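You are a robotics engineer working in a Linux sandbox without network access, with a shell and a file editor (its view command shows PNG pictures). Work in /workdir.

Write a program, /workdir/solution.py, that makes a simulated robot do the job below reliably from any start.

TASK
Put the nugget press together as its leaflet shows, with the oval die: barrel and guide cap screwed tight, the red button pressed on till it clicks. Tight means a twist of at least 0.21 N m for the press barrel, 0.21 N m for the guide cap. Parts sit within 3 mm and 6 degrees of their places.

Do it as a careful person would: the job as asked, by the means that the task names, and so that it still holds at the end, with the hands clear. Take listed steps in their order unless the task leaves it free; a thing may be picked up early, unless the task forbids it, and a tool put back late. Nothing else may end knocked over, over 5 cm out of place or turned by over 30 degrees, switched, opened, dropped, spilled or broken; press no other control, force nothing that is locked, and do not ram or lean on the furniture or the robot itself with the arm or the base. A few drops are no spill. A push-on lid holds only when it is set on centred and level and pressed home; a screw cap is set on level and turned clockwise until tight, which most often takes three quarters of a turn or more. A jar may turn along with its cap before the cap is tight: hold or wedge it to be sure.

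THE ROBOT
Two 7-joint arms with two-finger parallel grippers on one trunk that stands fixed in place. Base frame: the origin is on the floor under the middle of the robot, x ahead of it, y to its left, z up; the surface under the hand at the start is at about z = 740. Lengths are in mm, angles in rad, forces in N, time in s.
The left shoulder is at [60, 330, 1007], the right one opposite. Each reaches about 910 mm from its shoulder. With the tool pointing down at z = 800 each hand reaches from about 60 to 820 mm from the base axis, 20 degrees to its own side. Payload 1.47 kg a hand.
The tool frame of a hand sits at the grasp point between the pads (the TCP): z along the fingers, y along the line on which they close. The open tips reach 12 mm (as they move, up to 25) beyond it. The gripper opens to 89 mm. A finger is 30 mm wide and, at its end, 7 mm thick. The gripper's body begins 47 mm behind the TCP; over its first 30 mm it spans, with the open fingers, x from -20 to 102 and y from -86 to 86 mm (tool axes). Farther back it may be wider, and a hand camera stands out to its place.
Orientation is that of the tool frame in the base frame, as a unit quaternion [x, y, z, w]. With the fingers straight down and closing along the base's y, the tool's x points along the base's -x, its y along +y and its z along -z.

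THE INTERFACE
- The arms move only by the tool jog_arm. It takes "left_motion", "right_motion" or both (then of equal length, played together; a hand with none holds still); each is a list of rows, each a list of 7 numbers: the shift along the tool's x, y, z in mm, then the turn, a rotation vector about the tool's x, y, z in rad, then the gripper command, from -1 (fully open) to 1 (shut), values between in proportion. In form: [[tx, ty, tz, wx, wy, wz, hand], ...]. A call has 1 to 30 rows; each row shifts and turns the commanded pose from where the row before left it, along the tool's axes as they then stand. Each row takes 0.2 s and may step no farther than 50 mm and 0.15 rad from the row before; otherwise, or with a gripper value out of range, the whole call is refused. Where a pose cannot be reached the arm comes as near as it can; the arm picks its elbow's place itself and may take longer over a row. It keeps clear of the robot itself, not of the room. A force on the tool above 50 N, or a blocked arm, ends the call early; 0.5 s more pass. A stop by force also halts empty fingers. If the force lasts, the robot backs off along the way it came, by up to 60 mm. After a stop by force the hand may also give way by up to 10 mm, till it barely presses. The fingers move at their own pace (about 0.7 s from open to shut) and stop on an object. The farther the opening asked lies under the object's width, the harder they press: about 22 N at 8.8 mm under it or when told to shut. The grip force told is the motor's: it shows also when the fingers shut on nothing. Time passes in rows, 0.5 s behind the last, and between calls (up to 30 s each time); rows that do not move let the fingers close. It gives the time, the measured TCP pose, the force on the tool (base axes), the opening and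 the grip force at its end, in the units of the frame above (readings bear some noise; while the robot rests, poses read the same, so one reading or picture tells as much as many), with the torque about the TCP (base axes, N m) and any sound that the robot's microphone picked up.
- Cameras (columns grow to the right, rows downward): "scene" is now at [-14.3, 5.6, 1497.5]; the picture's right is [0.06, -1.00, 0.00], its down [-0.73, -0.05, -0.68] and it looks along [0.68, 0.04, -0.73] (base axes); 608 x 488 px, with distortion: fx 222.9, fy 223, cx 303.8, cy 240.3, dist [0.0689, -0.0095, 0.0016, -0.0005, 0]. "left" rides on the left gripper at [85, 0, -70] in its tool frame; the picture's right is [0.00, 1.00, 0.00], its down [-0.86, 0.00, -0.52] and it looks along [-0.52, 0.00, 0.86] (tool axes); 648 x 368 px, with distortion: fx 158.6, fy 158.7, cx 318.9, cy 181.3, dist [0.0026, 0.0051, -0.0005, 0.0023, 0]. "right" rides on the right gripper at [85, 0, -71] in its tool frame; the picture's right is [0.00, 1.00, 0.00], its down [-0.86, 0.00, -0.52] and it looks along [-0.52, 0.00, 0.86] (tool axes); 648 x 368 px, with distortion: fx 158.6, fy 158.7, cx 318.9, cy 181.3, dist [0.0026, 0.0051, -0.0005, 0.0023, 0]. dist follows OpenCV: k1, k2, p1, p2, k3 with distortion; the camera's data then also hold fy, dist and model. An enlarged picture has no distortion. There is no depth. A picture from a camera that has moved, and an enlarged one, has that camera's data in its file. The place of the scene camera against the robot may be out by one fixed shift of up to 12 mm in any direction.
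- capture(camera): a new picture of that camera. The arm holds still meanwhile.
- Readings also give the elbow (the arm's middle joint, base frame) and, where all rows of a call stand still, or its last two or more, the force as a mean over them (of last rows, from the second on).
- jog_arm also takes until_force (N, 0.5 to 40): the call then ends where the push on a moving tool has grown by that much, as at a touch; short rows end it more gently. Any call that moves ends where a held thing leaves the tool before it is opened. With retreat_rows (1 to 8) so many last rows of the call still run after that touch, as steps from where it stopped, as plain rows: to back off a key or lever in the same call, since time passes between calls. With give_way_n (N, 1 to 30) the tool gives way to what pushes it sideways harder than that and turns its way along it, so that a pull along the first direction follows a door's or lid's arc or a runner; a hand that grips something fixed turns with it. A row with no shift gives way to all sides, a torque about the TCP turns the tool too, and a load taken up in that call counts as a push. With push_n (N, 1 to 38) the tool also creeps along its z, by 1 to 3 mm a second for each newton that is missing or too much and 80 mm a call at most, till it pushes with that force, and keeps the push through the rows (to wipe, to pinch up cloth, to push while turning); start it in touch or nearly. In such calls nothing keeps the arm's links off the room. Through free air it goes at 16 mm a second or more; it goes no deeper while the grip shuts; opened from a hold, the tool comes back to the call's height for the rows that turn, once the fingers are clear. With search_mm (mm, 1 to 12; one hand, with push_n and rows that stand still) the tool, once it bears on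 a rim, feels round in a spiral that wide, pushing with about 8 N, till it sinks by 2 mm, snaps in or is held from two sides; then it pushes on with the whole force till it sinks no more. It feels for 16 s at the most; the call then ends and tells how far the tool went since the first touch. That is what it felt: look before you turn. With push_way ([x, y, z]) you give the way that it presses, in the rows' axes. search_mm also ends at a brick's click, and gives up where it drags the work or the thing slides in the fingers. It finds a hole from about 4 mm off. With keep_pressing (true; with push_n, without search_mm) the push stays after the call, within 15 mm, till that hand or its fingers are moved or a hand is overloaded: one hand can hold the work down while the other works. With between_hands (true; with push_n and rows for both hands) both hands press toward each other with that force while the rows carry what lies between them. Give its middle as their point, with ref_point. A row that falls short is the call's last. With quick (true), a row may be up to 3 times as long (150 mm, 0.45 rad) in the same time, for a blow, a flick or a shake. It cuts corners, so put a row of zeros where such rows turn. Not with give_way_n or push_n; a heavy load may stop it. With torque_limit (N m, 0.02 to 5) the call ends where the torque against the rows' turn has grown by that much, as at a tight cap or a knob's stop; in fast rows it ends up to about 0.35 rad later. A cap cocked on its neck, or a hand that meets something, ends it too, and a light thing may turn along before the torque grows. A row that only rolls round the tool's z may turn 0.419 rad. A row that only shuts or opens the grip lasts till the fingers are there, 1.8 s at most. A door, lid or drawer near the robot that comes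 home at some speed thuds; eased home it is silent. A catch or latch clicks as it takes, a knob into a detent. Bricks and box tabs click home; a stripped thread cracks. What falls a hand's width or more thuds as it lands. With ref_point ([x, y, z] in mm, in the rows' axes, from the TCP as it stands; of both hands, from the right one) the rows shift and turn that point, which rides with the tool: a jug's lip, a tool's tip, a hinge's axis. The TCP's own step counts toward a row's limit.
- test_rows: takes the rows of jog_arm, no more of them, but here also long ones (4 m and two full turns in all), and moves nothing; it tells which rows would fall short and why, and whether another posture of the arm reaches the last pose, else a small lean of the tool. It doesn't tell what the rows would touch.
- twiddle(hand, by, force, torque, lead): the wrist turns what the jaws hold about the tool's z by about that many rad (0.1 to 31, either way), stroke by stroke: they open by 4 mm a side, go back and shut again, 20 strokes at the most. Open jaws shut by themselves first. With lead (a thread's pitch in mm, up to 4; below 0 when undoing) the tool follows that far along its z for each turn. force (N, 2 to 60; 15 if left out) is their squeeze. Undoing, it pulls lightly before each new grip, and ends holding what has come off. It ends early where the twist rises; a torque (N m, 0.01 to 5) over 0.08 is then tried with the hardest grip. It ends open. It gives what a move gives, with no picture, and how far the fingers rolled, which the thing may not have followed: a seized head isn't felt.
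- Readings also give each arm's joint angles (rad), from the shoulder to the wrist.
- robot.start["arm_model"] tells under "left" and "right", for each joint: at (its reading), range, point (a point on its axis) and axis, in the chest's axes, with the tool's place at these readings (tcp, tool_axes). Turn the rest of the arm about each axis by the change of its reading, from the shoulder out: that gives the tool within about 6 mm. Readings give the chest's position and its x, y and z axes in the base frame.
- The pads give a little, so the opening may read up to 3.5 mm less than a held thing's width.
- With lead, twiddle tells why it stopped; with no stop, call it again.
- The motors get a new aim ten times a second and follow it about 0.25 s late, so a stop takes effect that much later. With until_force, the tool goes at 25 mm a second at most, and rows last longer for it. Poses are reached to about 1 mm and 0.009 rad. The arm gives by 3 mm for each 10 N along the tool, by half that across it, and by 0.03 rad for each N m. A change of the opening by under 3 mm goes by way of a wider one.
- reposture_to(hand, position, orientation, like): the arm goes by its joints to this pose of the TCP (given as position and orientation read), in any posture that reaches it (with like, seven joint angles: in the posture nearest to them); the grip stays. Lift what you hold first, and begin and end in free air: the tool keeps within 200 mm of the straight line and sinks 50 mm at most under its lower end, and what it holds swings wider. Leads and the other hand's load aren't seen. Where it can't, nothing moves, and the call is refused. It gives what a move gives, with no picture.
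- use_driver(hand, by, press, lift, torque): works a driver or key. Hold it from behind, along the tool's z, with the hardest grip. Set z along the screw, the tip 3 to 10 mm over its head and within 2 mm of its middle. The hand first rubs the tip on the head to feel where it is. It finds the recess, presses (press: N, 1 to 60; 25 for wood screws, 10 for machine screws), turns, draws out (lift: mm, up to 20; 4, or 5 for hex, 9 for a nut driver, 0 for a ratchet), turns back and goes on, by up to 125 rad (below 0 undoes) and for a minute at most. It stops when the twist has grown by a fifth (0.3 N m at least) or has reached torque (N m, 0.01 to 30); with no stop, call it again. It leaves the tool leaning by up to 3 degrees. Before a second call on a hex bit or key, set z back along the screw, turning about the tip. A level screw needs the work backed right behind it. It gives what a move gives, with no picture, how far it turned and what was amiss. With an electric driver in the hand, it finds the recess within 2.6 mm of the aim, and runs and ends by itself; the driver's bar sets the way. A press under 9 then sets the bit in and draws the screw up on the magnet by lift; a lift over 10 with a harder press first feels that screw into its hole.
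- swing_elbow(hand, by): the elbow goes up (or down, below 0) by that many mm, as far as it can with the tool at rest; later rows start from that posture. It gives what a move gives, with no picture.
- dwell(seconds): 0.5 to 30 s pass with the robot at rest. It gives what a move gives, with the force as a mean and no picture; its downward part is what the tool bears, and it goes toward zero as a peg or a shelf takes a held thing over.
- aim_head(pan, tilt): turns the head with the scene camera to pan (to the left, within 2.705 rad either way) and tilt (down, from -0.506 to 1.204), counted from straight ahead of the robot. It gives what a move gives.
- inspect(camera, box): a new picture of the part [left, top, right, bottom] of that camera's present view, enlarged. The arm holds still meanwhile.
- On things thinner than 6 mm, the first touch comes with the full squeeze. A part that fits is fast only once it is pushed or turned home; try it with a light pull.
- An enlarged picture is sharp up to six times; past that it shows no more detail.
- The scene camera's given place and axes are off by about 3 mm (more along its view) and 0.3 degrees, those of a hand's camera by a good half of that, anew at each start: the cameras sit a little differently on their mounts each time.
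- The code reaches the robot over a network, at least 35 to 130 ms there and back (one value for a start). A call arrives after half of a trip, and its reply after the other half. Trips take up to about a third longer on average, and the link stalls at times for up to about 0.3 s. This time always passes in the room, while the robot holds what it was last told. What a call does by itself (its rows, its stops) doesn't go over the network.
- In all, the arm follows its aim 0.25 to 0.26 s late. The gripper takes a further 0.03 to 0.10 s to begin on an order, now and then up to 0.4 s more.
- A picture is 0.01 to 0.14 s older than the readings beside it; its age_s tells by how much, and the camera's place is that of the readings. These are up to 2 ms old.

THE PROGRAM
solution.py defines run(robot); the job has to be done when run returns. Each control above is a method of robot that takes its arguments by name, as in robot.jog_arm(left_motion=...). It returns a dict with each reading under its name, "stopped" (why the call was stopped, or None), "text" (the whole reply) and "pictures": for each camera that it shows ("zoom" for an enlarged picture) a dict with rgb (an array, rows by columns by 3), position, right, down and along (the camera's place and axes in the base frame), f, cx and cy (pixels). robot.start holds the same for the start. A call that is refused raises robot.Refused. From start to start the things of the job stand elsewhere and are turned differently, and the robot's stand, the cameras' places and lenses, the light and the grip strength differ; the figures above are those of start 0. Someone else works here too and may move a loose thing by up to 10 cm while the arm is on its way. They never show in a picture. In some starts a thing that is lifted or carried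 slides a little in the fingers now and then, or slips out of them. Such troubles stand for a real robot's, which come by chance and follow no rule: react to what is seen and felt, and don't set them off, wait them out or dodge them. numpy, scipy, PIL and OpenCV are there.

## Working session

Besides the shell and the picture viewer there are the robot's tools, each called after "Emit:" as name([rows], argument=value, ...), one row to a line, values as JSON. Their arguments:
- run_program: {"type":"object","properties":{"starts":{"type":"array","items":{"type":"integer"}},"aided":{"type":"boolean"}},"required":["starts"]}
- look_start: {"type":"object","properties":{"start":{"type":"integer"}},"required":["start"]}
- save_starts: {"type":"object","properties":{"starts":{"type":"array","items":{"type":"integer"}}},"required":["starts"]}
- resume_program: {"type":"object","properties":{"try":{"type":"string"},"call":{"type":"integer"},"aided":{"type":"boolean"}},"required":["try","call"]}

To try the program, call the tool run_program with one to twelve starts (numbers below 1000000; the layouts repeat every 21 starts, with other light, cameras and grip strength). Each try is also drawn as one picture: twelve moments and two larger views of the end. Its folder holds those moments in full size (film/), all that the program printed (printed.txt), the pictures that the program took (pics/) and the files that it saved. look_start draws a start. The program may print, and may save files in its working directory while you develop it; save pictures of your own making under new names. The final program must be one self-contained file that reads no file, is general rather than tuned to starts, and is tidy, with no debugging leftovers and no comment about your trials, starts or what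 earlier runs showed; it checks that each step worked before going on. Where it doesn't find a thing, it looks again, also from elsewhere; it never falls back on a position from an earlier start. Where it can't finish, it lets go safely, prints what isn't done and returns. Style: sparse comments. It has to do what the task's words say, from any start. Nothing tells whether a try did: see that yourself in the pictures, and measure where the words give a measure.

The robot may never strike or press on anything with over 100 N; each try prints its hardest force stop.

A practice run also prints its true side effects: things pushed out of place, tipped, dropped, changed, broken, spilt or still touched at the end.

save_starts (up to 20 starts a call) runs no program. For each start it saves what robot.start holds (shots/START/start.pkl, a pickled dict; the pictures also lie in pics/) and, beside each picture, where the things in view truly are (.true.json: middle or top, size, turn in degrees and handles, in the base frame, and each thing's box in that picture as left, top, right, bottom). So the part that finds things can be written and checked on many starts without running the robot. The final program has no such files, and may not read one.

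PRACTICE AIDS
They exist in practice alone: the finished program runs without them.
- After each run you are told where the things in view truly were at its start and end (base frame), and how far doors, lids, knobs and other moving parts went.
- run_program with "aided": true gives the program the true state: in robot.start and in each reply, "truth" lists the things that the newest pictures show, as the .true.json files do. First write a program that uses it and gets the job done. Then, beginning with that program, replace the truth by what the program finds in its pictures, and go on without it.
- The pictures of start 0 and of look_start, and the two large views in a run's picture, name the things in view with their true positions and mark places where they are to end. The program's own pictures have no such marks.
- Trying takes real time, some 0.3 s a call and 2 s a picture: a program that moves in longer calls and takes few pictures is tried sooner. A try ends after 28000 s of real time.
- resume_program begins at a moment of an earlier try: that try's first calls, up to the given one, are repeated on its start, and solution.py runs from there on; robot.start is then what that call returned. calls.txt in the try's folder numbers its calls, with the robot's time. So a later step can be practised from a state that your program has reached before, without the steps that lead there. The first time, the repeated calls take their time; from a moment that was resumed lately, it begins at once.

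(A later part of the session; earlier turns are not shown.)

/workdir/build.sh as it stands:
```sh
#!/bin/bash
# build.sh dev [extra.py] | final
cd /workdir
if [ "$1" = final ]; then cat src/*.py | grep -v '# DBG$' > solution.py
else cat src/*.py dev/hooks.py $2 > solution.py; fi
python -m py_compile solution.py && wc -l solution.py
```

```bash
cd /workdir; cat src/d_motion.py src/e_bench.py
```

```text
# ---------------------------------------------------------------- moving

class Trouble(Exception):
    """A step did not go as planned."""


def leaning(azimuth, lean):
    """The tool's axes with the fingers leaning toward the azimuth and the camera on the far side."""
    return yaw(azimuth) @ pitch(-lean) @ np.diag([1.0, -1, -1, 1])


def stretch(side, tool):
    """The distance from the shoulder to the wrist; the arm is straight at 649."""
    along = tool[:3, 2]
    arm = np.array([60, 330 * SIDE[side], 1007]) - place(tool) + 246.8 * along
    return np.hypot(arm @ along, norm(np.cross(arm, along)) - 76)


def paced(poses, speed, turn):
    """Poses along a line of poses, at most `speed` and `turn` apart, easing in and out."""
    along = np.cumsum([0] + [max(norm(place(b) - place(a)) / speed, norm(turn_between(a, b)) / turn, 1e-6)
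                             for a, b in zip(poses, poses[1:])])
    ticks = np.arange(1, np.ceil(along[-1]) + 3)
    steps = np.minimum(np.minimum(ticks, ticks[::-1]), 3)
    at = np.interp(np.cumsum(steps) / steps.sum() * along[-1], along, np.arange(len(poses)))
    legs = np.minimum(at.astype(int), len(poses) - 2)
    return [blend(poses[leg], poses[leg + 1], value - leg) for leg, value in zip(legs, at)]


def overpass(start, goal, body, things, floor, margin=16):
    """The lowest way from above the start to above the goal on which the body's points clear all things."""
    count = 2 + int(max(norm(place(goal)[:2] - place(start)[:2]) / 15, norm(turn_between(start, goal)) / 6))
    path = [blend(start, goal, share) for share in np.linspace(0, 1, count)]
    outlines = [carry(pose, thing.edges[:, :3]) for thing, pose in things]
    boxes = [(points.min(0) - margin, points.max(0) + margin) for points in outlines]
    heights = []
    for tool in path:
        points = carry(tool, body)
        rise = floor - points[:, 2].min()
        for low, high in boxes:
            over = points[np.all((points[:, :2] > low[:2]) & (points[:, :2] < high[:2]), 1), 2]
            rise = max(rise, high[2] - over.min(initial=np.inf))
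        heights.append(tool[2, 3] + rise)
    heights[0], heights[-1] = max(heights[0], start[2, 3]), max(heights[-1], goal[2, 3])
    heights = np.minimum(np.maximum.accumulate(heights), np.maximum.accumulate(heights[::-1])[::-1])
    apart = np.abs(np.subtract.outer(np.arange(count), np.arange(count)))
    heights = np.max(heights - 22 * np.maximum(apart - 1, 0), 1)
    return [raised(tool, height - tool[2, 3]) for tool, height in zip(path, heights)]


class Rig:
    """The robot with its latest readings and what is known about its cameras."""

    def __init__(self, robot):
        self.robot, self.readings = robot, robot.start
        self.hands = {side: Hand(self, side) for side in SIDE}
        self.lenses = dict(robot.start["pictures"])
        self.mounts = {side: inv(hand.pose) @ camera_pose(self.lenses[side]) for side, hand in self.hands.items()}
        self.mounts["scene"] = np.eye(4)
        self.greys = {}

    def call(self, control, **arguments):
        try:
            reply = getattr(self.robot, control)(**arguments)
        except self.robot.Refused as refusal:
            raise Trouble(f"{control} was refused: {refusal}") from refusal
        if "left_position" in reply:
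            self.readings = reply
        return reply

    def aim_head(self, pan, down):
        self.call("aim_head", pan=float(np.radians(pan)), tilt=float(np.radians(down)))
        self.lenses["scene"] = self.call("capture", camera="scene")["pictures"]["scene"]

    def view(self, camera, point, radius):
        """An enlarged picture of what lies within the radius of a point."""
        self.call("dwell", seconds=0.6)
        hand, lens = self.hands.get(camera), self.lenses[camera]
        carrier = hand.pose if hand else camera_pose(lens)
        local = carry(inv(carrier @ self.mounts[camera]), point) + radius * np.array([[-1, -1, 0], [1, 1, 0]])
        local[:, 2] = np.maximum(local[:, 2], norm(local[:, :2]) / 2.5)
        corners, size = pixel(lens, local), np.array(lens["rgb"].shape[1::-1])
        half = np.clip(np.max(np.ptp(corners, axis=0) / size), 1 / 6, 1) * size / 2
        centre = np.clip(corners.mean(0), half, size - half)
        box = [int(value) for value in (*(centre - half), *(centre + half))]
        picture = self.call("inspect", camera=camera, box=box)["pictures"]["zoom"]
        view = View(picture, camera, carrier, self.mounts[camera], [(carrier, hand.width)] if hand else [])
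        view.grey = self.greys.setdefault(camera, view.table_colour(point))
        return view


class Hand:
    def __init__(self, rig, side):
        self.rig, self.side = rig, side
        self.opening, self.load, self.parked = 89.0, None, False
        self.home = shift(400, 480 * SIDE[side], 1000) @ leaning(-15 * SIDE[side], 20)

    def read(self, name):
        return np.array(self.rig.readings[f"{self.side}_{name}"], float)

    @property
    def pose(self):
        return shift(*self.read("position")) @ spin(Rotation.from_quat(self.read("orientation")).as_rotvec(degrees=True))

    @property
    def width(self):
        return float(self.read("grip_width"))

    @property
    def push(self):
        """How hard the hand presses down."""
        return float(self.read("contact_force")[2])

    def rows(self, path):
        grip = 1 - 2 * self.opening / 89
        return [[float(value) for value in (*place(inv(a) @ b), *np.radians(turn_between(a, b)), grip)]
                for a, b in zip([self.pose, *path], path)]

    def follow(self, path, **options):
        """Goes through the poses, a row each; gives why it was stopped, if it was."""
        rows = self.rows([*path, path[-1]])
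        for first in range(0, len(rows), 30):
            reply = self.rig.call("jog_arm", **{f"{self.side}_motion": rows[first:first + 30]}, **options)
            self.parked = False
            if self.load and self.width < 0.6 * self.load.part.width:
                raise Trouble(f"the {self.load.part.thing.name} slipped out of the fingers")
            if "out of reach" in reply["text"] and norm(place(self.pose) - place(path[-1])) > 6:
                raise Trouble(f"the {self.side} hand fell short")
            if reply["stopped"]:
                return reply["stopped"]
        return None

    def move(self, *legs, speed=30):
        """Goes through free air; each leg is a list of poses."""
        path = [self.pose]
        for leg in legs:
            if norm(place(leg[-1]) - place(path[-1])) > 1 or norm(turn_between(path[-1], leg[-1])) > 0.5:
                path += paced([path[-1], *leg], speed, 7)
        why = self.follow(path)
        if why:
            raise Trouble(f"the {self.side} hand was stopped: {why}")

    def feel(self, *poses, force=3.0, speed=4):
        """Goes slowly and stops at a touch; tells whether the way was free."""
        return not self.follow(paced([self.pose, *poses], speed, 3), until_force=force)

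    def settle(self, goal):
        for _ in range(4):
            if norm(place(goal) - place(self.pose)) < 0.55 and norm(turn_between(self.pose, goal)) < 0.7:
                break
            self.follow(paced([self.pose, blend(self.pose, goal, 0.8)], 4, 3))

    def grip(self, opening):
        if opening != self.opening:
            self.opening = opening
            self.rig.call("jog_arm", **{f"{self.side}_motion": self.rows([self.pose])})

    def travel(self, goal, things):
        """Goes up, over all things and down to the goal."""
        body = skin(finger_boxes(self.width) + PALM + CAMERA_AND_WRIST, 20)
        if self.load:
            body = np.vstack([body, carry(self.load.pose, skin([self.load.part.thing.box], 15))])
        path = overpass(self.pose, goal, body, things, TABLE + (16 if self.load else 85))
        self.move(path[:1], path, [goal], speed=20 if self.load else 35)

    def reaches(self, poses):
        return "fall short" not in self.rig.call("test_rows", **{f"{self.side}_motion": self.rows(poses)})["text"]

    def take_posture(self):
        """Goes home by the joints, elbow up and wrist in the middle of its roll."""
        self.rig.call("reposture_to", hand=self.side, position=place(self.home).tolist(),
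                      orientation=Rotation.from_matrix(self.home[:3, :3]).as_quat().tolist(),
                      like=[0.19, -0.3, 0.0, 2.4, 0.2, 0.5, -0.3])
        self.parked = True

    def park(self, things):
        if not self.parked:
            self.travel(self.home, things)
            self.take_posture()

    def view(self, point, radius):
        return self.rig.view(self.side, point, radius)


# ---------------------------------------------------------------- finding things

LOOSE = [DIE, NOODLE_DIE, BOARD, BARREL, PISTON, CAP, PAN, SLEEVE, HANDLE, BUTTON]


def rests(thing):
    """The poses, at the origin, in which a thing may stand."""
    on_board = upright(thing, TABLE + BOARD.high[2]) if thing in (DIE, NOODLE_DIE) else []
    return upright(thing) + on_board


class Bench:
    """Knows where things are, and looks for them."""

    def __init__(self, rig):
        self.rig, self.poses = rig, {}

    def things(self, *but):
        return [(thing, pose) for thing, pose in self.poses.items() if thing not in but]

    def park(self, but=None):
        for hand in self.rig.hands.values():
            if hand is not but:
                hand.park(self.things())

    def find_stand(self):
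        for head, y in ((None, 0), ((0, 48), 0), ((25, 48), 350), ((-25, 48), -350)):
            if head:
                self.rig.aim_head(*head)
            middle = np.array([700, y, TABLE + 30])
            view = self.rig.view("scene", middle, 240)
            match, pose = search(view, STAND, upright(STAND, within=30), middle, (160, 260))
            print("stand", round(match, 2), pose is not None and show(pose), view.grey)  # DBG
            if match > 0.4:
                self.poses[STAND] = pose
                return
        raise Trouble("the stand is not to be seen")

    def survey(self, wanted):
        """Looks over the table with the scene camera."""
        middles = [carry(self.poses[STAND], [-75, y, 10]) for y in (135, -135)]
        views = [self.rig.view("scene", middle, 170) for middle in middles]
        for thing in wanted:
            self.poses.pop(thing, None)
        for thing in wanted:
            match, pose = best(search(view, thing, rests(thing), middle, (175, 170), self.things())
                               for view, middle in zip(views, middles))
            print("survey", thing.name, round(match, 2), pose is not None and show(pose), cpu())  # DBG
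            if match > 0.4:
                self.poses[thing] = pose

    def viewpoints(self, side):
        """Poses from which a hand sees the stand from above and aslant, from as far round as it reaches."""
        ring, points = place(self.poses[STAND]), []
        for back, lean, order in ((100, 45, 1), (10, 33, -1)):
            tools = [shift(*ring) @ yaw(azimuth) @ shift(-back, 0, 170) @ leaning(0, lean)
                     for azimuth in range(-60, 61, 10)]
            tools = [tool for tool in tools if stretch(side, tool) < 622]
            points += (tools[:1] + tools[1:][-1:])[::order]
        return points

    def calibrate(self):
        """Measures the stand's place and the hand cameras' mounts, and corrects the scene camera by them."""
        rough, sightings = self.poses[STAND], {}
        for hand in self.rig.hands.values():
            for tool in self.viewpoints(hand.side):
                hand.travel(tool, self.things())
                view = hand.view(carry(rough, [-10, 0, 40]), 80)
                starts = [pose for z in (-4, 0, 4)
                          for _, pose in peaks(view, STAND, raised(rough, z), spread(22, 22, 0, 1.2), 1.2)]
                match, pose = best_of(view, STAND, starts, [5, 5, 5, 0.3, 0.3, 2])
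                print("calib", hand.side, round(match, 2), show(pose), view.grey)  # DBG
                if match > 0.4:
                    sightings[view] = pose
            hand.park(self.things())
        if any(sum(view.camera == side for view in sightings) < 2 for side in SIDE):
            raise Trouble("the hand cameras do not see the stand well")
        stand = calibrate(sightings, STAND, rough, self.rig.mounts)
        error = shift(*(place(stand) - place(rough)))
        self.poses = {thing: error @ pose for thing, pose in self.things(STAND)} | {STAND: stand}
        scene = camera_pose(self.rig.lenses["scene"])
        self.rig.mounts["scene"] = inv(scene) @ error @ scene @ self.rig.mounts["scene"]
        print("calibrated", show(stand), [round(view.match(STAND, stand), 2) for view in sightings], cpu())  # DBG
        print("mounts", [place(self.rig.mounts[side]) for side in SIDE], place(error))  # DBG

    def track(self, view, thing, span=8):
        """Fits a thing near where it was last seen; tells whether it is there."""
        pose = self.poses[thing]
        rest = shift(*-place(pose)[:2]) @ pose
        match, found = search(view, thing, [rest], place(pose), (span, span), self.things(thing))
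        print("  track", thing.name, round(match, 2), found is not None and show(found)); true(thing.name)  # DBG
        if match > 0.4:
            self.poses[thing] = found
        return match > 0.4

    def follow(self, view, thing):
        """Finds a thing anew, also if it was moved; gives how far it has gone."""
        before = self.poses[thing]
        if not self.track(view, thing):
            del self.poses[thing]
            match, pose = search(view, thing, rests(thing), place(before), (115, 115), self.things())
            print("  follow", thing.name, round(match, 2), pose is not None and show(pose))  # DBG
            if match < 0.45:
                return np.inf
            self.poses[thing] = pose
        return norm(place(self.poses[thing]) - place(before))
```

```bash
cd /workdir; cat src/f_plan.py src/g_job.py
```

```text
# ---------------------------------------------------------------- planning

@dataclass(eq=False)
class Part:
    """Heights are those of the part's foot above the table."""
    thing: Thing
    seat: np.ndarray  # its final pose in the stand's frame
    mouth: float      # where it meets what it goes on or into
    stop: float       # where lowering it ends
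    width: float      # between the pads
    corner: tuple     # the pads' lowest corner: ahead of the part's axis, above its foot
    leans: tuple
    azimuths: tuple = tuple(range(0, 360, 10))
    screwed: bool = False

    @property
    def opening(self):
        return min(self.width + 22, 80)

    def grips(self):
        """Pairs of a cost and the tool's pose in the part's frame."""
        tip = shift(15, 0, -tip_depth(self.width))
        return [(0.5 * rank, yaw(azimuth) @ shift(self.corner[0], 0, self.corner[1]) @ leaning(0, lean) @ tip)
                for azimuth in self.azimuths for rank, lean in enumerate(self.leans)]


@dataclass
class Load:
    part: Part
    pose: np.ndarray  # in the tool's frame


PARTS = [Part(PAN, shift(0.5, 0, 14), 14, 14, 28, (-75, 3.5), (30, 22, 40), (0,)),
         Part(DIE, shift(z=50) @ yaw(90), 64, 63, 52.5, (-2, 1), (25, 32)),
         Part(BARREL, shift(z=56), 64, 62, 55.5, (-2, 33), (30, 38), screwed=True),
         Part(PISTON, shift(z=56), 122, 56, 9.5, (-2, 80), (30, 38)),
         Part(CAP, shift(z=113), 178, 119, 62.5, (-2, 1.5), (35, 42), screwed=True),
         Part(SLEEVE, shift(z=139), 178, 139, 19, (-2, 1.5), (35, 28, 42)),
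         Part(HANDLE, shift(z=153) @ yaw(90), 178, 153, 22, (-2, 1.5), (35, 42, 49, 56), (0, 180)),
         Part(BUTTON, shift(z=168), 178, 168, 21, (-2, 3), (35, 28, 42))]
PITCH, STROKE = 3.0, 70.0

LEAFLET = Thing("leaflet", [Slab((0, 30), (-190, 210), (0, 330))], spacing=50), shift(122) @ pitch(18)
NEIGHBOURS = Thing("other kits", [Slab((-260, 130), (-600, -300), (0, 45)), Slab((-260, 130), (275, 600), (0, 45)),
                                  Slab((-260, 130), (385, 600), (0, 105))], spacing=50)


def azimuth_of(tool):
    return wrap(np.degrees(np.arctan2(tool[1, 1], tool[0, 1])) + 90)


def hand_skin(opening):
    return skin(finger_boxes(opening) + PALM + CAMERA_AND_WRIST)


class Planner:
    """Weighs the ways to pick a part up and take it along one of several routes."""

    def __init__(self, part, stand, things):
        self.part, self.body, self.costs = part, hand_skin(part.opening), {}
        self.things, self.neighbours = [*things, (LEAFLET[0], stand @ LEAFLET[1])], [(NEIGHBOURS, stand)]

    def strain(self, side, tool):
        """The cost of a hand's pose: for a stretched arm, a twisted wrist and little room."""
        key = side, np.round(tool + 1e-3, 1).tobytes()
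        if key not in self.costs:
            bearing = np.degrees(np.arctan2(tool[1, 3] - 330 * SIDE[side], tool[0, 3] - 60))
            far, twist = stretch(side, tool), abs(wrap(azimuth_of(tool) - bearing))
            self.costs[key] = np.inf
            if far < 638 and twist < 110:
                points = carry(raised(tool, 4), self.body)
                room = clearance(points, self.things, 15)
                if room > 2:
                    self.costs[key] = (4 * ramp(far, 590, 638) ** 2 + (twist / 80) ** 2 + 5 * ramp(room, 15, 2) ** 2
                                       + ramp(clearance(points, self.neighbours, 10), 10, -15))
        return self.costs[key]

    def options(self, pose, routes, hover):
        """(side, grip, route), the best first; `routes` are pairs of a cost and the part's poses."""
        found = []
        for side, (cost, grip) in itertools.product(SIDE, self.part.grips()):
            cost += max(self.strain(side, raised(pose @ grip, height)) for height in (0, 25, hover))
            for extra, route in routes if cost < np.inf else ():
                total = cost + extra + max(self.strain(side, step @ grip) for step in route)
                total += abs(azimuth_of(route[0] @ grip) - azimuth_of(pose @ grip)) / 180
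                if total < np.inf:
                    found.append((total, side, grip, route))
        print("  options", len(found), sorted(round(option[0], 1) for option in found)[:3])  # DBG
        return [option[1:] for option in sorted(found, key=lambda option: option[0])]


# ---------------------------------------------------------------- the job

class Job:
    def __init__(self, robot):
        self.rig = Rig(robot)
        self.bench = Bench(self.rig)
        self.done = []

    @property
    def stand(self):
        return self.bench.poses[STAND]

    def height(self, hand):
        return (hand.pose @ hand.load.pose)[2, 3] - TABLE

    def routes(self, part):
        """The ways onto the press: a cost and the part's poses, from the first in free air to its seat."""
        seat = self.stand @ part.seat
        if part.thing is PAN:
            return [(0, [seat @ shift(x, 0, z) for x, z in ((-95, 6), (-35, 6), (-25, 2), (0, 0))])]
        routes = []
        for turn in range(0, 360, 10):
            end = raised(seat @ yaw(turn), part.stop - part.seat[2, 3])
            route = [raised(end, part.mouth + 16 - part.stop), end] + [end @ yaw(-STROKE)] * part.screwed
            if not part.thing.period or turn % part.thing.period == 0:
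                routes.append((0, route))
        return routes

    def hover(self, part):
        return part.thing.high[2] - part.corner[1] + 25

    def plan(self, part, routes):
        pose, hover = self.bench.poses[part.thing], self.hover(part)
        loose = self.bench.things(part.thing, *(other.thing for other in self.done))
        for side, grip, route in Planner(part, self.stand, loose).options(pose, routes, hover)[:60:3]:
            hand, above = self.rig.hands[side], raised(pose @ grip, hover)
            self.bench.park(but=hand)
            if hand.reaches([above, pose @ grip, above, *(step @ grip for step in route)]):
                print("  plan", part.thing.name, side, round(azimuth_of(pose @ grip)), round(azimuth_of(route[0] @ grip)), round(180 - tilt(grip)))  # DBG
                return hand, grip, route
            print("  no reach", side, round(azimuth_of(pose @ grip)), round(azimuth_of(route[0] @ grip)), LAST[0]["text"][:200])  # DBG
        raise Trouble(f"no hand can take the {part.thing.name}")

    def fetch(self, part, routes):
        """Picks a part up; gives the hand and the route that suits its grip."""
        thing, bench = part.thing, self.bench
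        for _ in range(5):
            if thing not in bench.poses:
                bench.park()
                bench.survey([thing])
            if thing not in bench.poses:
                raise Trouble(f"the {thing.name} is not to be seen")
            hand, grip, route = self.plan(part, routes)
            hand.grip(part.opening)
            above = raised(bench.poses[thing] @ grip, self.hover(part))
            hand.travel(above, bench.things())
            if bench.follow(hand.view(carry(bench.poses[thing], thing.middle), 115), thing) > 10:
                continue
            if self.grasp(hand, part, grip):
                return hand, route
            hand.grip(part.opening)
            hand.feel(raised(hand.pose, above[2, 3] - hand.pose[2, 3]), force=8, speed=6)
        raise Trouble(f"the {thing.name} could not be picked up")

    def grasp(self, hand, part, grip):
        thing, bench = part.thing, self.bench
        pose = bench.poses[thing]
        hand.move([raised(pose @ grip, self.hover(part))])
        if not hand.feel(raised(pose @ grip, 5), speed=5):
            return False
        if not bench.track(hand.view(carry(pose, thing.middle), thing.radius + 10), thing, 4):
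            return False
        pose = bench.poses[thing]
        hand.settle(raised(pose @ grip, 4))
        if hand.feel(pose @ grip, speed=2):
            hand.settle(pose @ grip)
        else:
            hand.feel(raised(hand.pose, 1))
        print("  at grip", place(hand.pose) - place(pose @ grip), hand.read("contact_force"))  # DBG
        hand.grip(0)
        print("  width", hand.width, hand.read("grip_force"), hand.read("contact_force"))  # DBG
        if abs(hand.width - part.width) > 4:
            return False
        held = inv(hand.pose) @ bench.poses.pop(thing)
        held[1, 3] = 0
        hand.load = Load(part, held)
        hand.feel(raised(hand.pose, 12), force=8)
        return True

    def weigh_up(self, hand):
        """Looks how the part lies in the fingers."""
        thing, pose = hand.load.part.thing, hand.pose @ hand.load.pose
        view = hand.view(carry(pose, thing.middle), thing.radius + 12)
        axes, others = yaw(azimuth_of(hand.pose)), self.bench.things()
        match, found = best_of(view, thing, [pose], [1.5, 0.4, 1.0, 0.3, 1.5, 2], others, axes)
        print("  held", round(match, 2), show(found), "was", show(pose)); true(thing.name)  # DBG
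        hand.load.pose = inv(view.carrier) @ found

    def bring(self, hand, pose):
        hand.travel(pose @ inv(hand.load.pose), self.bench.things())
        self.weigh_up(hand)
        hand.settle(pose @ inv(hand.load.pose))

    def lower(self, hand, pose):
        """Lowers the part until it bears; tells whether it got as far as the pose."""
        goal = pose @ inv(hand.load.pose)
        if hand.pose[2, 3] > goal[2, 3] + 8:
            hand.feel(raised(goal, 5), speed=3)
        for _ in range(3):
            if hand.push < 4:
                hand.feel(raised(goal, -4), speed=1.5)
            print("  lowered", show(hand.pose @ hand.load.pose), hand.read("contact_force"))  # DBG
            if hand.pose[2, 3] < goal[2, 3] + 3.5:
                return True
        return False

    def release(self, hand, opening=None):
        part = hand.load.part
        self.bench.poses[part.thing], hand.load = hand.pose @ hand.load.pose, None
        hand.grip(opening or part.opening)
        hand.feel(raised(hand.pose, self.hover(part)), force=8, speed=6)

    def put_aside(self, part, lane):
        """Sets a part down where it is out of the lane's way."""
        pose, others = self.bench.poses[part.thing], self.bench.things(part.thing)
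        routes = []
        for spot in carry(self.stand, lattice(range(-190, 31, 20), range(-220, 221, 20), [0])):
            there = shift(*(spot - place(pose))) @ pose
            outline = carry(there, part.thing.edges[::4, :3])
            room = min(clearance(outline, others, 40), clearance(lane, [(part.thing, there)], 40))
            if room > 15:
                routes.append((norm(spot - place(pose)) / 150 + (40 - room) / 8, [raised(there, 30), there]))
        hand, route = self.fetch(part, sorted(routes, key=lambda route: route[0])[:8])
        self.bring(hand, route[0])
        self.lower(hand, route[-1])
        self.release(hand)

    def clear_lane(self, pan):
        grip, steps = pan.grips()[0][1], self.routes(pan)[0][1]
        body = np.vstack([PAN.edges[:, :3], carry(grip, hand_skin(pan.opening))])
        lane = np.vstack([carry(blend(steps[0], steps[-1], share), body) for share in np.linspace(0, 1, 12) ** 2])
        for part in PARTS[1:]:
            if part.thing in self.bench.poses and clearance(lane, [(part.thing, self.bench.poses[part.thing])]) < 2.5:
                print("aside", part.thing.name)  # DBG
                self.put_aside(part, lane)

    def slide_in(self, hand, route):
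        tools = [step @ inv(hand.load.pose) for step in route]
        hand.feel(*tools[1:3], speed=4)
        hand.feel(raised(tools[3], 2), speed=2)
        print("  slid", show(hand.pose @ hand.load.pose), hand.read("contact_force"))  # DBG
        if norm(place(hand.pose)[:2] - place(tools[3])[:2]) > 2.5:
            hand.feel(*tools[2::-1], force=8)
            return False
        return self.lower(hand, route[3])

    def twist(self, hand, begin, angle, pace, limit):
        """One clockwise stroke along the thread; gives the angle turned and whether the torque stopped it."""
        before = azimuth_of(hand.pose)
        arc = [raised(turned(begin, place(self.stand), -a), -PITCH * a / 360) for a in np.linspace(0, angle, 8)[1:]]
        why = hand.follow(paced([hand.pose, *arc], 3, pace), torque_limit=limit)
        print("  twist", round(before - azimuth_of(hand.pose)), why and why[:16], hand.read("contact_force"), hand.read("wrist_torque") * 100, hand.width)  # DBG
        return before - azimuth_of(hand.pose), bool(why) or abs(hand.read("wrist_torque")[2]) > 0.3

    def regrip(self, hand, begin):
        load, hand.load = hand.load, None
        hand.grip(load.part.opening)
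        hand.move([begin])
        hand.settle(begin)
        hand.grip(0)
        hand.load = load

    def screw(self, hand, start):
        """Turns the part stroke by stroke until it is tight."""
        part = hand.load.part
        top, travel = start @ inv(hand.load.pose), part.stop - part.seat[2, 3]
        begin, total = raised(top, -0.7), 0.0
        for _ in range(20):
            angle, tight = self.twist(hand, begin, STROKE, 5 if total < 600 else 2.8, 0.3)
            total += angle
            begin = raised(top, -min(PITCH * total / 360, travel))
            self.regrip(hand, begin)
            if tight:
                angle, tight = self.twist(hand, begin, 22, 0.85, 0.45)
                total += angle
                if angle < 18 or tight:
                    print("  tight after", round(total))  # DBG
                    return
                self.regrip(hand, begin)
        raise Trouble(f"the {part.thing.name} does not get tight")

    def check(self, hand, part):
        """Looks at a part on the press from above and aslant; gives how far and how many degrees it is off."""
        thing, seat = part.thing, self.stand @ part.seat
        guess = seat @ yaw(heading(inv(seat) @ self.bench.poses[thing]))
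        self.bench.poses[thing] = guess
        middle, radius = carry(guess, thing.middle), thing.radius + 12
        views = [hand.view(middle, radius)]
        top = max(middle[2] + thing.high[2] / 2, TABLE + 100)
        aside = shift(*middle[:2], top + 45) @ yaw(np.clip(azimuth_of(hand.pose), -50, 50)) @ shift(-110) @ leaning(0, 45)
        hand.travel(aside, self.bench.things())
        views.append(hand.view(middle, radius))
        others = self.bench.things(thing)
        pose = refine(views, thing, guess, [2, 2, 2, 2, 2, 5], others)
        print("  check", [round(view.match(thing, pose, others), 2) for view in views], show(pose)); true(thing.name)  # DBG
        self.bench.poses[thing] = pose

    def fit(self, part):
        if part.thing is PAN:
            self.clear_lane(part)
        hand, route = self.fetch(part, self.routes(part))
        for _ in range(3):
            self.bring(hand, route[0])
            if self.slide_in(hand, route) if part.thing is PAN else self.lower(hand, route[1]):
                break
            hand.feel(route[0] @ inv(hand.load.pose), force=8)
        else:
            raise Trouble(f"the {part.thing.name} does not go on")
        if part.screwed:
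            self.screw(hand, route[1])
        if part.thing is BUTTON:
            hand.feel(raised(hand.pose, -8), force=5, speed=1)
        self.release(hand, part.width + 10 if part.thing is DIE else None)
        self.check(hand, part)
        self.done.append(part)

    def work(self):
        for hand in self.rig.hands.values():
            hand.take_posture()
        self.bench.find_stand()
        self.bench.survey(LOOSE)
        self.bench.calibrate()
        troubles = 0
        while len(self.done) < len(PARTS) and troubles < 4:
            part = PARTS[len(self.done)]
            print(part.thing.name, CALLS, cpu(), self.rig.readings["clock"])  # DBG
            try:
                self.fit(part)
            except Trouble as trouble:
                print("TROUBLE", CALLS, trouble, [(h.side, show(h.pose), h.width) for h in self.rig.hands.values()])  # DBG
                troubles += 1
                self.recover()
        self.bench.park()

    def recover(self):
        for hand in self.rig.hands.values():
            if hand.load and hand.width > 0.6 * hand.load.part.width:
                raise Trouble("still holding")
            if hand.load:
                hand.load = None
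                hand.view(place(hand.pose) - [0, 0, 50], 200)
                hand.grip(89)
                hand.feel(raised(hand.pose, 30), force=8)
        self.bench.park()
        self.bench.survey([part.thing for part in PARTS if part not in self.done])


def run(robot):
    Job(robot).work()
```

```bash
cd /workdir; cat dev/hooks.py dev/S.py
```

```text
# ---- dev hooks
import pickle, time
np.set_printoptions(precision=1, suppress=True, linewidth=200)
def show(pose): return np.r_[place(pose), heading(pose), tilt(pose)]
def cpu(): return 'cpu %.0f' % time.process_time()
LOG = []
import builtins
def print(*a):
    with open('log.txt', 'a') as f: builtins.print(*a, file=f)
    if a and str(a[0]).startswith(('TROUBLE', 'The ', 'Not ', 'the ')): builtins.print(*a)
_view = Rig.view
def _logged(self, camera, point, radius):
    v = _view(self, camera, point, radius)
    b = globals().get('BENCH')
    LOG.append(dict(n=CALLS[0], camera=camera, carrier=v.carrier, mount=self.mounts[camera].copy(), hands=v.hands, grey=v.grey, f=v.f, cx=v.centre[0], cy=v.centre[1],
                    point=point, truth=LAST[0].get('truth'), poses={t.name: p.copy() for t, p in b.poses.items()} if b else {},
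                    load=[(h.load.part.thing.name, h.pose @ h.load.pose) for h in self.hands.values() if h.load]))
    pickle.dump(LOG, open('log.pkl', 'wb'))
    if LOUD: print('   #%d view %s' % (CALLS[0], camera))
    return v
Rig.view = _logged
CALLS, LAST, LOUD = [0], [None], False
_call = Rig.call
def _counted(self, control, **a):
    r = _call(self, control, **a); CALLS[0] += 1; LAST[0] = r
    if 'out of reach' in r.get('text', ''): print('   #%d' % CALLS[0], [l for l in r['text'].split('\n') if 'reach' in l])
    if r.get('stopped') and not r['stopped'].startswith(('stopped in row')) or r.get('stopped') and 'asked' not in r['stopped']: print('   #%d STOP' % CALLS[0], r['stopped'])
    if r.get('heard'): print('   #%d heard' % CALLS[0], r['heard'])
    return r
Rig.call = _counted
_binit = Bench.__init__
def _keep(self, rig):
    global BENCH
    _binit(self, rig); BENCH = self
Bench.__init__ = _keep
def true(*words):
    for t in (LAST[0].get('truth') or []):
        if any(w.split()[-1] == t['name'].split()[-1] and w.split()[0] in t['name'] for w in words): print('      true', t['name'], t['centre'], t['yaw'], t['tilt'], t['foot_top_z'])
# loads src/*.py into one namespace for offline tests
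import glob,sys,json,time
sys.path.insert(0,'/workdir/dev')
for _f in sorted(glob.glob('/workdir/src/*.py')):
    exec(compile(open(_f).read(),_f,'exec'),globals())
from util import L,load,grid
np.set_printoptions(precision=2,suppress=True,linewidth=170)
def P(pose): return np.r_[place(pose),heading(pose),tilt(pose)]
def overlay(view,items,s=2,crop=None,flip=True,gain=1.0,others=True):
    im=cv2.resize(np.clip(view.rgb[:,:,::-1]*gain,0,255).astype(np.uint8),None,fx=s,fy=s,interpolation=cv2.INTER_CUBIC)
    allu=[]
    for k,(thing,pose) in enumerate(items):
        pts,uv,n=view.outline(thing,pose,[it for j,it in enumerate(items) if j!=k] if others else ())
        if not len(pts): continue
        sc=view.scale(pts.mean(0))
        miss,clear=view.nearest_edges(uv,n,max(1.5,.5*sc))
        for q,m,c in zip((uv+.5)*s-.5,miss,clear):
            col=(0,255,0) if c>.4 and abs(m)<max(.8,.3*sc) else (255,0,255)
            cv2.circle(im,(int(round(q[0]*8)),int(round(q[1]*8))),7,col,-1,cv2.LINE_AA,3)
        allu.append(uv*s)
    if crop and allu:
        u=np.vstack(allu); c=(u.min(0)+u.max(0))/2
        x0=int(np.clip(c[0]-crop[0]/2,0,max(0,im.shape[1]-crop[0])));y0=int(np.clip(c[1]-crop[1]/2,0,max(0,im.shape[0]-crop[1])))
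        im=im[y0:y0+crop[1],x0:x0+crop[0]]
    return np.ascontiguousarray(im[::-1,::-1]) if flip and view.camera!='scene' else np.ascontiguousarray(im)
CAMT=np.eye(4); CAMT[:3,3]=85,0,-70; CAMT[:3,:3]=Rotation.from_matrix(np.c_[[0,1,0],[-.856,0,-.517],[-.517,0,.856]]).as_matrix()
def tcp(r,h):
    T=shift(*r[h+'_position']); T[:3,:3]=Rotation.from_quat(r[h+'_orientation']).as_matrix(); return T
GREY=np.array((135,132,122),np.float32)
def V(run,n,cam,err=np.eye(4),grey=GREY,opening=89):
    # old pictures without readings: start 0 only, stated pose minus its world offset
    p=L(run,n); C=camera_pose(p)
    if cam=='scene':
        v=View(p,cam,C,err); v.grey=grey; return v
    T=shift(*{'left':(-.3,-1.25,.3),'right':(1.05,.1,.05)}[cam])@C@inv(CAMT)
    v=View(p,cam,T@CAMT,err,[(T,opening)]); v.grey=grey; return v
def logviews(st,run=14):
    import pickle; out=[]
    for h,r,p in pickle.load(open(f'/workdir/runs/{run:03d}_start{st}/log.pkl','rb')):
        if r[h+'_position'][0]<562 and abs(abs(r[h+'_position'][1])-50)<3: continue
        out.append(View(p,h+str(st),tcp(r,h)@CAMT,np.eye(4),[(tcp(r,h),89)])); out[-1].grey=GREY
    return out
THINGS={t.name:t for t in list(globals().values()) if isinstance(t,Thing)}
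def show(pose): return P(pose)
def cpu(): return 'cpu %.0f' % time.process_time()
def runviews(run):
    import pickle,os
    d=glob.glob(f'/workdir/runs/{run}*')[0]
    log=pickle.load(open(d+'/log.pkl','rb'))
    files=sorted(glob.glob(d+'/pics/*_zoom.png'),key=lambda f:int(os.path.basename(f).split('_')[0]))
    out=[]
    for e,f in zip(log,files[-len(log):] if len(files)>=len(log) else files):
        out.append(Lazy(e,f))
    return out
class Lazy:
    def __init__(s,e,f): s.e,s.file,s.n,s.camera=e,f,e['n'],e['camera']; s._v=None
    @property
    def v(s):
        if s._v is None:
            e=s.e; p=dict(rgb=cv2.imread(s.file)[:,:,::-1],f=e['f'],cx=e['cx'],cy=e['cy'])
            s._v=View(p,e['camera'],e['carrier'],e['mount'],e['hands']); s._v.grey=e['grey']
        return s._v
    @property
    def things(s): return [(THINGS[n],p) for n,p in list(s.e['poses'].items())+s.e['load']]
def byn(run,n): return min(runviews(run),key=lambda l:abs(l.n-n))
```

```bash
cd /workdir; cp -r src src_v1; ./build.sh final; grep -n "DBG\|show(" solution.py | head
```

```text
1215 solution.py
```

Emit:
run_program(starts=[9], aided=false)

```text
start 9: the program ran to its end; ended at 974 s after 480 calls; force stops 0; side effects: none; picture: runs/018_start9/film.png
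truly, at the start (base frame, mm): catch pan middle [685.0, -130.0, 751.0], turned -68.0 degrees; oval die middle [598.0, 137.0, 758.0], turned -70.0 degrees; press piston middle [721.0, 251.0, 801.0], turned -75.0 degrees; portion sleeve middle [546.0, 39.0, 747.0], turned 1.0 degrees; press handle middle [638.0, -231.0, 747.0], turned -170.0 degrees; press barrel middle [715.0, 157.0, 773.0], turned 0.0 degrees; guide cap middle [544.0, -158.0, 753.0], turned -96.0 degrees; handle button middle [590.0, -75.0, 748.0], turned 100.0 degrees; charcoal cartridge middle [588.0, 630.0, 761.0], turned -90.0 degrees; filter bowl middle [723.0, 697.0, 772.0], turned -90.0 degrees; enamel pot cover middle [598.0, 440.0, 761.0], turned -90.0 degrees; oil filter pot middle [723.0, 525.0, 790.0], turned -90.0 degrees; party box cover middle [628.0, -372.0, 757.0], turned 0.0 degrees
truly, at the end (base frame, mm): catch pan middle [709.0, 30.0, 765.0], turned -90.0 degrees; oval die middle [723.0, 31.0, 793.0], turned -93.0 degrees; press piston middle [723.0, 30.0, 857.0], turned -75.0 degrees; portion sleeve middle [723.0, 31.0, 886.0], turned 2.0 degrees; press handle middle [723.0, 30.0, 900.0], turned -90.0 degrees; press barrel middle [723.0, 30.0, 829.0], turned -1.0 degrees; guide cap middle [723.0, 30.0, 866.0], turned -76.0 degrees; handle button middle [723.0, 30.0, 916.0], turned 102.0 degrees; gold divider middle [568.0, -507.0, 768.0], turned -90.0 degrees; gold divider middle [568.0, -537.0, 768.0], turned -90.0 degrees; divider holder middle [568.0, -522.0, 749.0], turned -90.0 degrees; enamel pot cover middle [598.0, 440.0, 761.0], turned -90.0 degrees; charcoal cartridge middle [588.0, 630.0, 761.0], turned -90.0 degrees; party box cover middle [628.0, -372.0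, 757.0], turned 0.0 degrees; oil filter pot middle [723.0, 525.0, 790.0], turned -90.0 degrees; noodle die middle [598.0, 223.0, 758.0], turned -90.0 degrees
```

```bash
cd /workdir
cat runs/017_start6/log.txt | head -60; cat dev/util.py | sed -n 1,40p
```

```text
stand 0.56 [718.4  24.6 740.   -0.1   0. ] [125. 128. 122.]
survey oval die 0.88 [591.5 183.  754.5 -77.8   0. ] cpu 23
survey noodle die 0.82 [613.7 273.2 740.   -0.    0. ] cpu 24
survey die board 0.56 [596.4 225.5 740.   83.2   0. ] cpu 31
survey barrel 0.62 [730.3 154.  740.    0.    0. ] cpu 36
survey piston 0.74 [705.4 243.5 740.   -0.    0. ] cpu 39
survey guide cap 0.6 [522.5  -7.1 740.    0.    0. ] cpu 43
survey catch pan 0.55 [ 678.9 -106.7  740.    -0.4    0. ] cpu 63
survey sleeve 0.67 [605.5 111.2 740.   -0.    0. ] cpu 64
survey handle 0.82 [ 729.  -235.6  740.   -12.5    0. ] cpu 68
survey button 0.78 [ 751.4 -136.3  740.     0.     0. ] cpu 69
calib left 0.78 [723.5  27.7 736.7   0.    0.3] [125. 130. 128.]
calib left 0.82 [725.4  31.2 736.6   0.1   0.3] [125. 130. 128.]
calib left 0.85 [724.3  30.7 736.   -0.    0.1] [125. 130. 128.]
calib left 0.78 [723.1  28.7 736.    0.1   0.2] [125. 130. 128.]
calib right 0.77 [721.5  32.  740.5   0.2   0.1] [108. 109. 103.]
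calib right 0.8 [721.1  29.4 740.3   0.3   0.2] [108. 109. 103.]
calib right 0.87 [721.6  29.  740.7   0.2   0.1] [108. 109. 103.]
calib right 0.84 [721.6  31.9 740.9   0.3   0.1] [108. 109. 103.]
calibrated [722.9  30.4 740.    0.1   0. ] [0.77, 0.8, 0.77, 0.77, 0.76, 0.78, 0.83, 0.83] cpu 88
mounts [array([ 87.2,  -1.1, -73.3]), array([ 85.2,   0. , -68.3])] [4.5 5.7 0. ]
catch pan [36] cpu 88 119.9
  options 6 [np.float64(1.2), np.float64(1.3), np.float64(1.6)]
  plan catch pan right 0 0 30
  track catch pan 0.58 [ 684.2 -100.9  740.    -0.5    0. ]
      true catch pan [669.0, -102.0, 751.0] -91.0 0 [740.0, 763.0]
  track catch pan 0.71 [ 683.5 -101.9  740.    -0.5    0. ]
      true catch pan [669.0, -102.0, 751.0] -91.0 0 [740.0, 763.0]
  at grip [0.2 0.5 0.9] [ 0.7 -0.4  0.5]
  width 28.3 27.9 [-0.5 -0.1  0.3]
  held 0.68 [628.9  30.6 760.9  -0.3   0.1] was [628.9  30.5 761.2  -0.    0.2]
      true catch pan [615.0, 30.0, 772.0] -91.0 0 [761.0, 784.0]
  slid [707.7  32.1 758.2   0.3   0.5] [0.9 0.  2.3]
  held 0.35 [627.3  30.6 757.7   0.4   1.3] was [627.9  30.6 759.2   0.4   0.4]
      true catch pan [605.0, 30.0, 767.0] -89.0 0 [755.0, 779.0]
  slid [724.5  31.1 756.   -0.2   0.2] [0.  0.8 2.6]
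  lowered [724.1  31.5 755.1   0.2   0.3] [-0.9  0.   1.8]
  check [0.25, 0.0] [722.8  31.  753.9   0.3   0.7]
      true catch pan [702.0, 31.0, 765.0] -90.0 0 [754.0, 777.0]
oval die [79] cpu 92 203.2
  options 61 [np.float64(1.4), np.float64(1.5), np.float64(1.6)]
  plan oval die left -8 -20 25
  track oval die 0.81 [593.4 188.9 754.5 -75.8   0. ]
      true oval die [593.0, 189.0, 758.0] -77.0 0 [755.0, 761.0]
  track oval die 0.8 [593.1 188.7 754.5 -75.8   0. ]
      true oval die [593.0, 189.0, 758.0] -77.0 0 [755.0, 761.0]
  at grip [ 0.2 -0.   0.7] [ 0.3  0.3 -0.2]
  width 51.6 28.0 [0.2 0.7 0.4]
  held 0.87 [723.2  29.8 818.7 -91.3   1.2] was [723.1  30.1 817.8 -90.    0.3]
      true oval die [723.0, 30.0, 822.0] -91.0 0 [819.0, 825.0]
  lowered [723.9  30.6 804.  -89.8   0.1] [ 0.7 -0.9  0.3]
  check [0.74, 0.81] [723.2  29.8 789.9 -92.5   0.4]
      true oval die [723.0, 30.0, 793.0] -93.0 0 [790.0, 796.0]
barrel [112] cpu 97 258.3
  options 285 [np.float64(0.5), np.float64(0.5), np.float64(0.5)]
  plan barrel left 20 10 30
  track barrel 0.57 [733.9 160.8 740.    0.    0. ]
      true press barrel [734.0, 161.0, 773.0] 78.0 0 [740.0, 806.0]
  track barrel 0.54 [733.9 160.8 740.    0.1   0. ]
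      true press barrel [734.0, 161.0, 773.0] 78.0 0 [740.0, 806.0]
import sys,json,cv2,numpy as np,glob
sys.path.insert(0,'/workdir/dev')
from lib0 import project,Rz,Ry,Rx,Rot
np.set_printoptions(precision=2,suppress=True,linewidth=160)
def load(f):
    f=f.replace('.png','')
    p={k:(np.array(v,float) if isinstance(v,list) else v) for k,v in json.load(open(f+'.json')).items()}
    p['rgb']=cv2.imread(f+'.png')[:,:,::-1].copy(); p['name']=f
    return p
def L(run,n): return load(glob.glob(f'/workdir/runs/{run:03d}_*/pics/{n:03d}_*.png')[0])
def ray(p,u,v,flip=True):
    H,W=p['rgb'].shape[:2]
    if flip: u,v=W-1-u%W,H-1-v%H
    d=p['along']+p['right']*(u-p['cx'])/p['f']+p['down']*(v-p['cy'])/p.get('fy',p['f'])
    return d/np.linalg.norm(d)
def bp(p,u,v,val,ax=2,flip=True):
    d=ray(p,u,v,flip); return p['position']+d*(val-p['position'][ax])/d[ax]
def tri(*a,flip=True):
    A=0;b=0
    for p,u,v in a:
        d=ray(p,u,v,flip); M=np.eye(3)-np.outer(d,d); A=A+M; b=b+M@p['position']
    return np.linalg.solve(A,b)
def circ(c,r,z,n=90):
    a=np.linspace(0,2*np.pi,n); return np.stack([c[0]+r*np.cos(a),c[1]+r*np.sin(a),0*a+z],1)
def draw(p,curves,s=2,flip=True,gain=1.0,dots=False):
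    im=cv2.resize(np.clip(p['rgb'][:,:,::-1]*gain,0,255).astype(np.uint8),None,fx=s,fy=s,interpolation=cv2.INTER_CUBIC)
    for c in curves:
        uv=(project(p,c)+.5)*s-.5
        if dots:
            for q in uv: cv2.circle(im,(int(round(q[0])),int(round(q[1]))),1,(255,255,0),-1)
        else: cv2.polylines(im,[np.round(uv*16).astype(np.int32)],False,(255,255,0),1,cv2.LINE_AA,4)
    return np.ascontiguousarray(im[::-1,::-1]) if flip else im
def grid(ims,cols,f='/tmp/m.png'):
    H=max(i.shape[0] for i in ims);W=max(i.shape[1] for i in ims)
    M=np.zeros(((len(ims)+cols-1)//cols*H,cols*W,3),np.uint8)
    for k,i in enumerate(ims): M[k//cols*H:k//cols*H+i.shape[0],k%cols*W:k%cols*W+i.shape[1]]=i
    cv2.imwrite(f,M)
```

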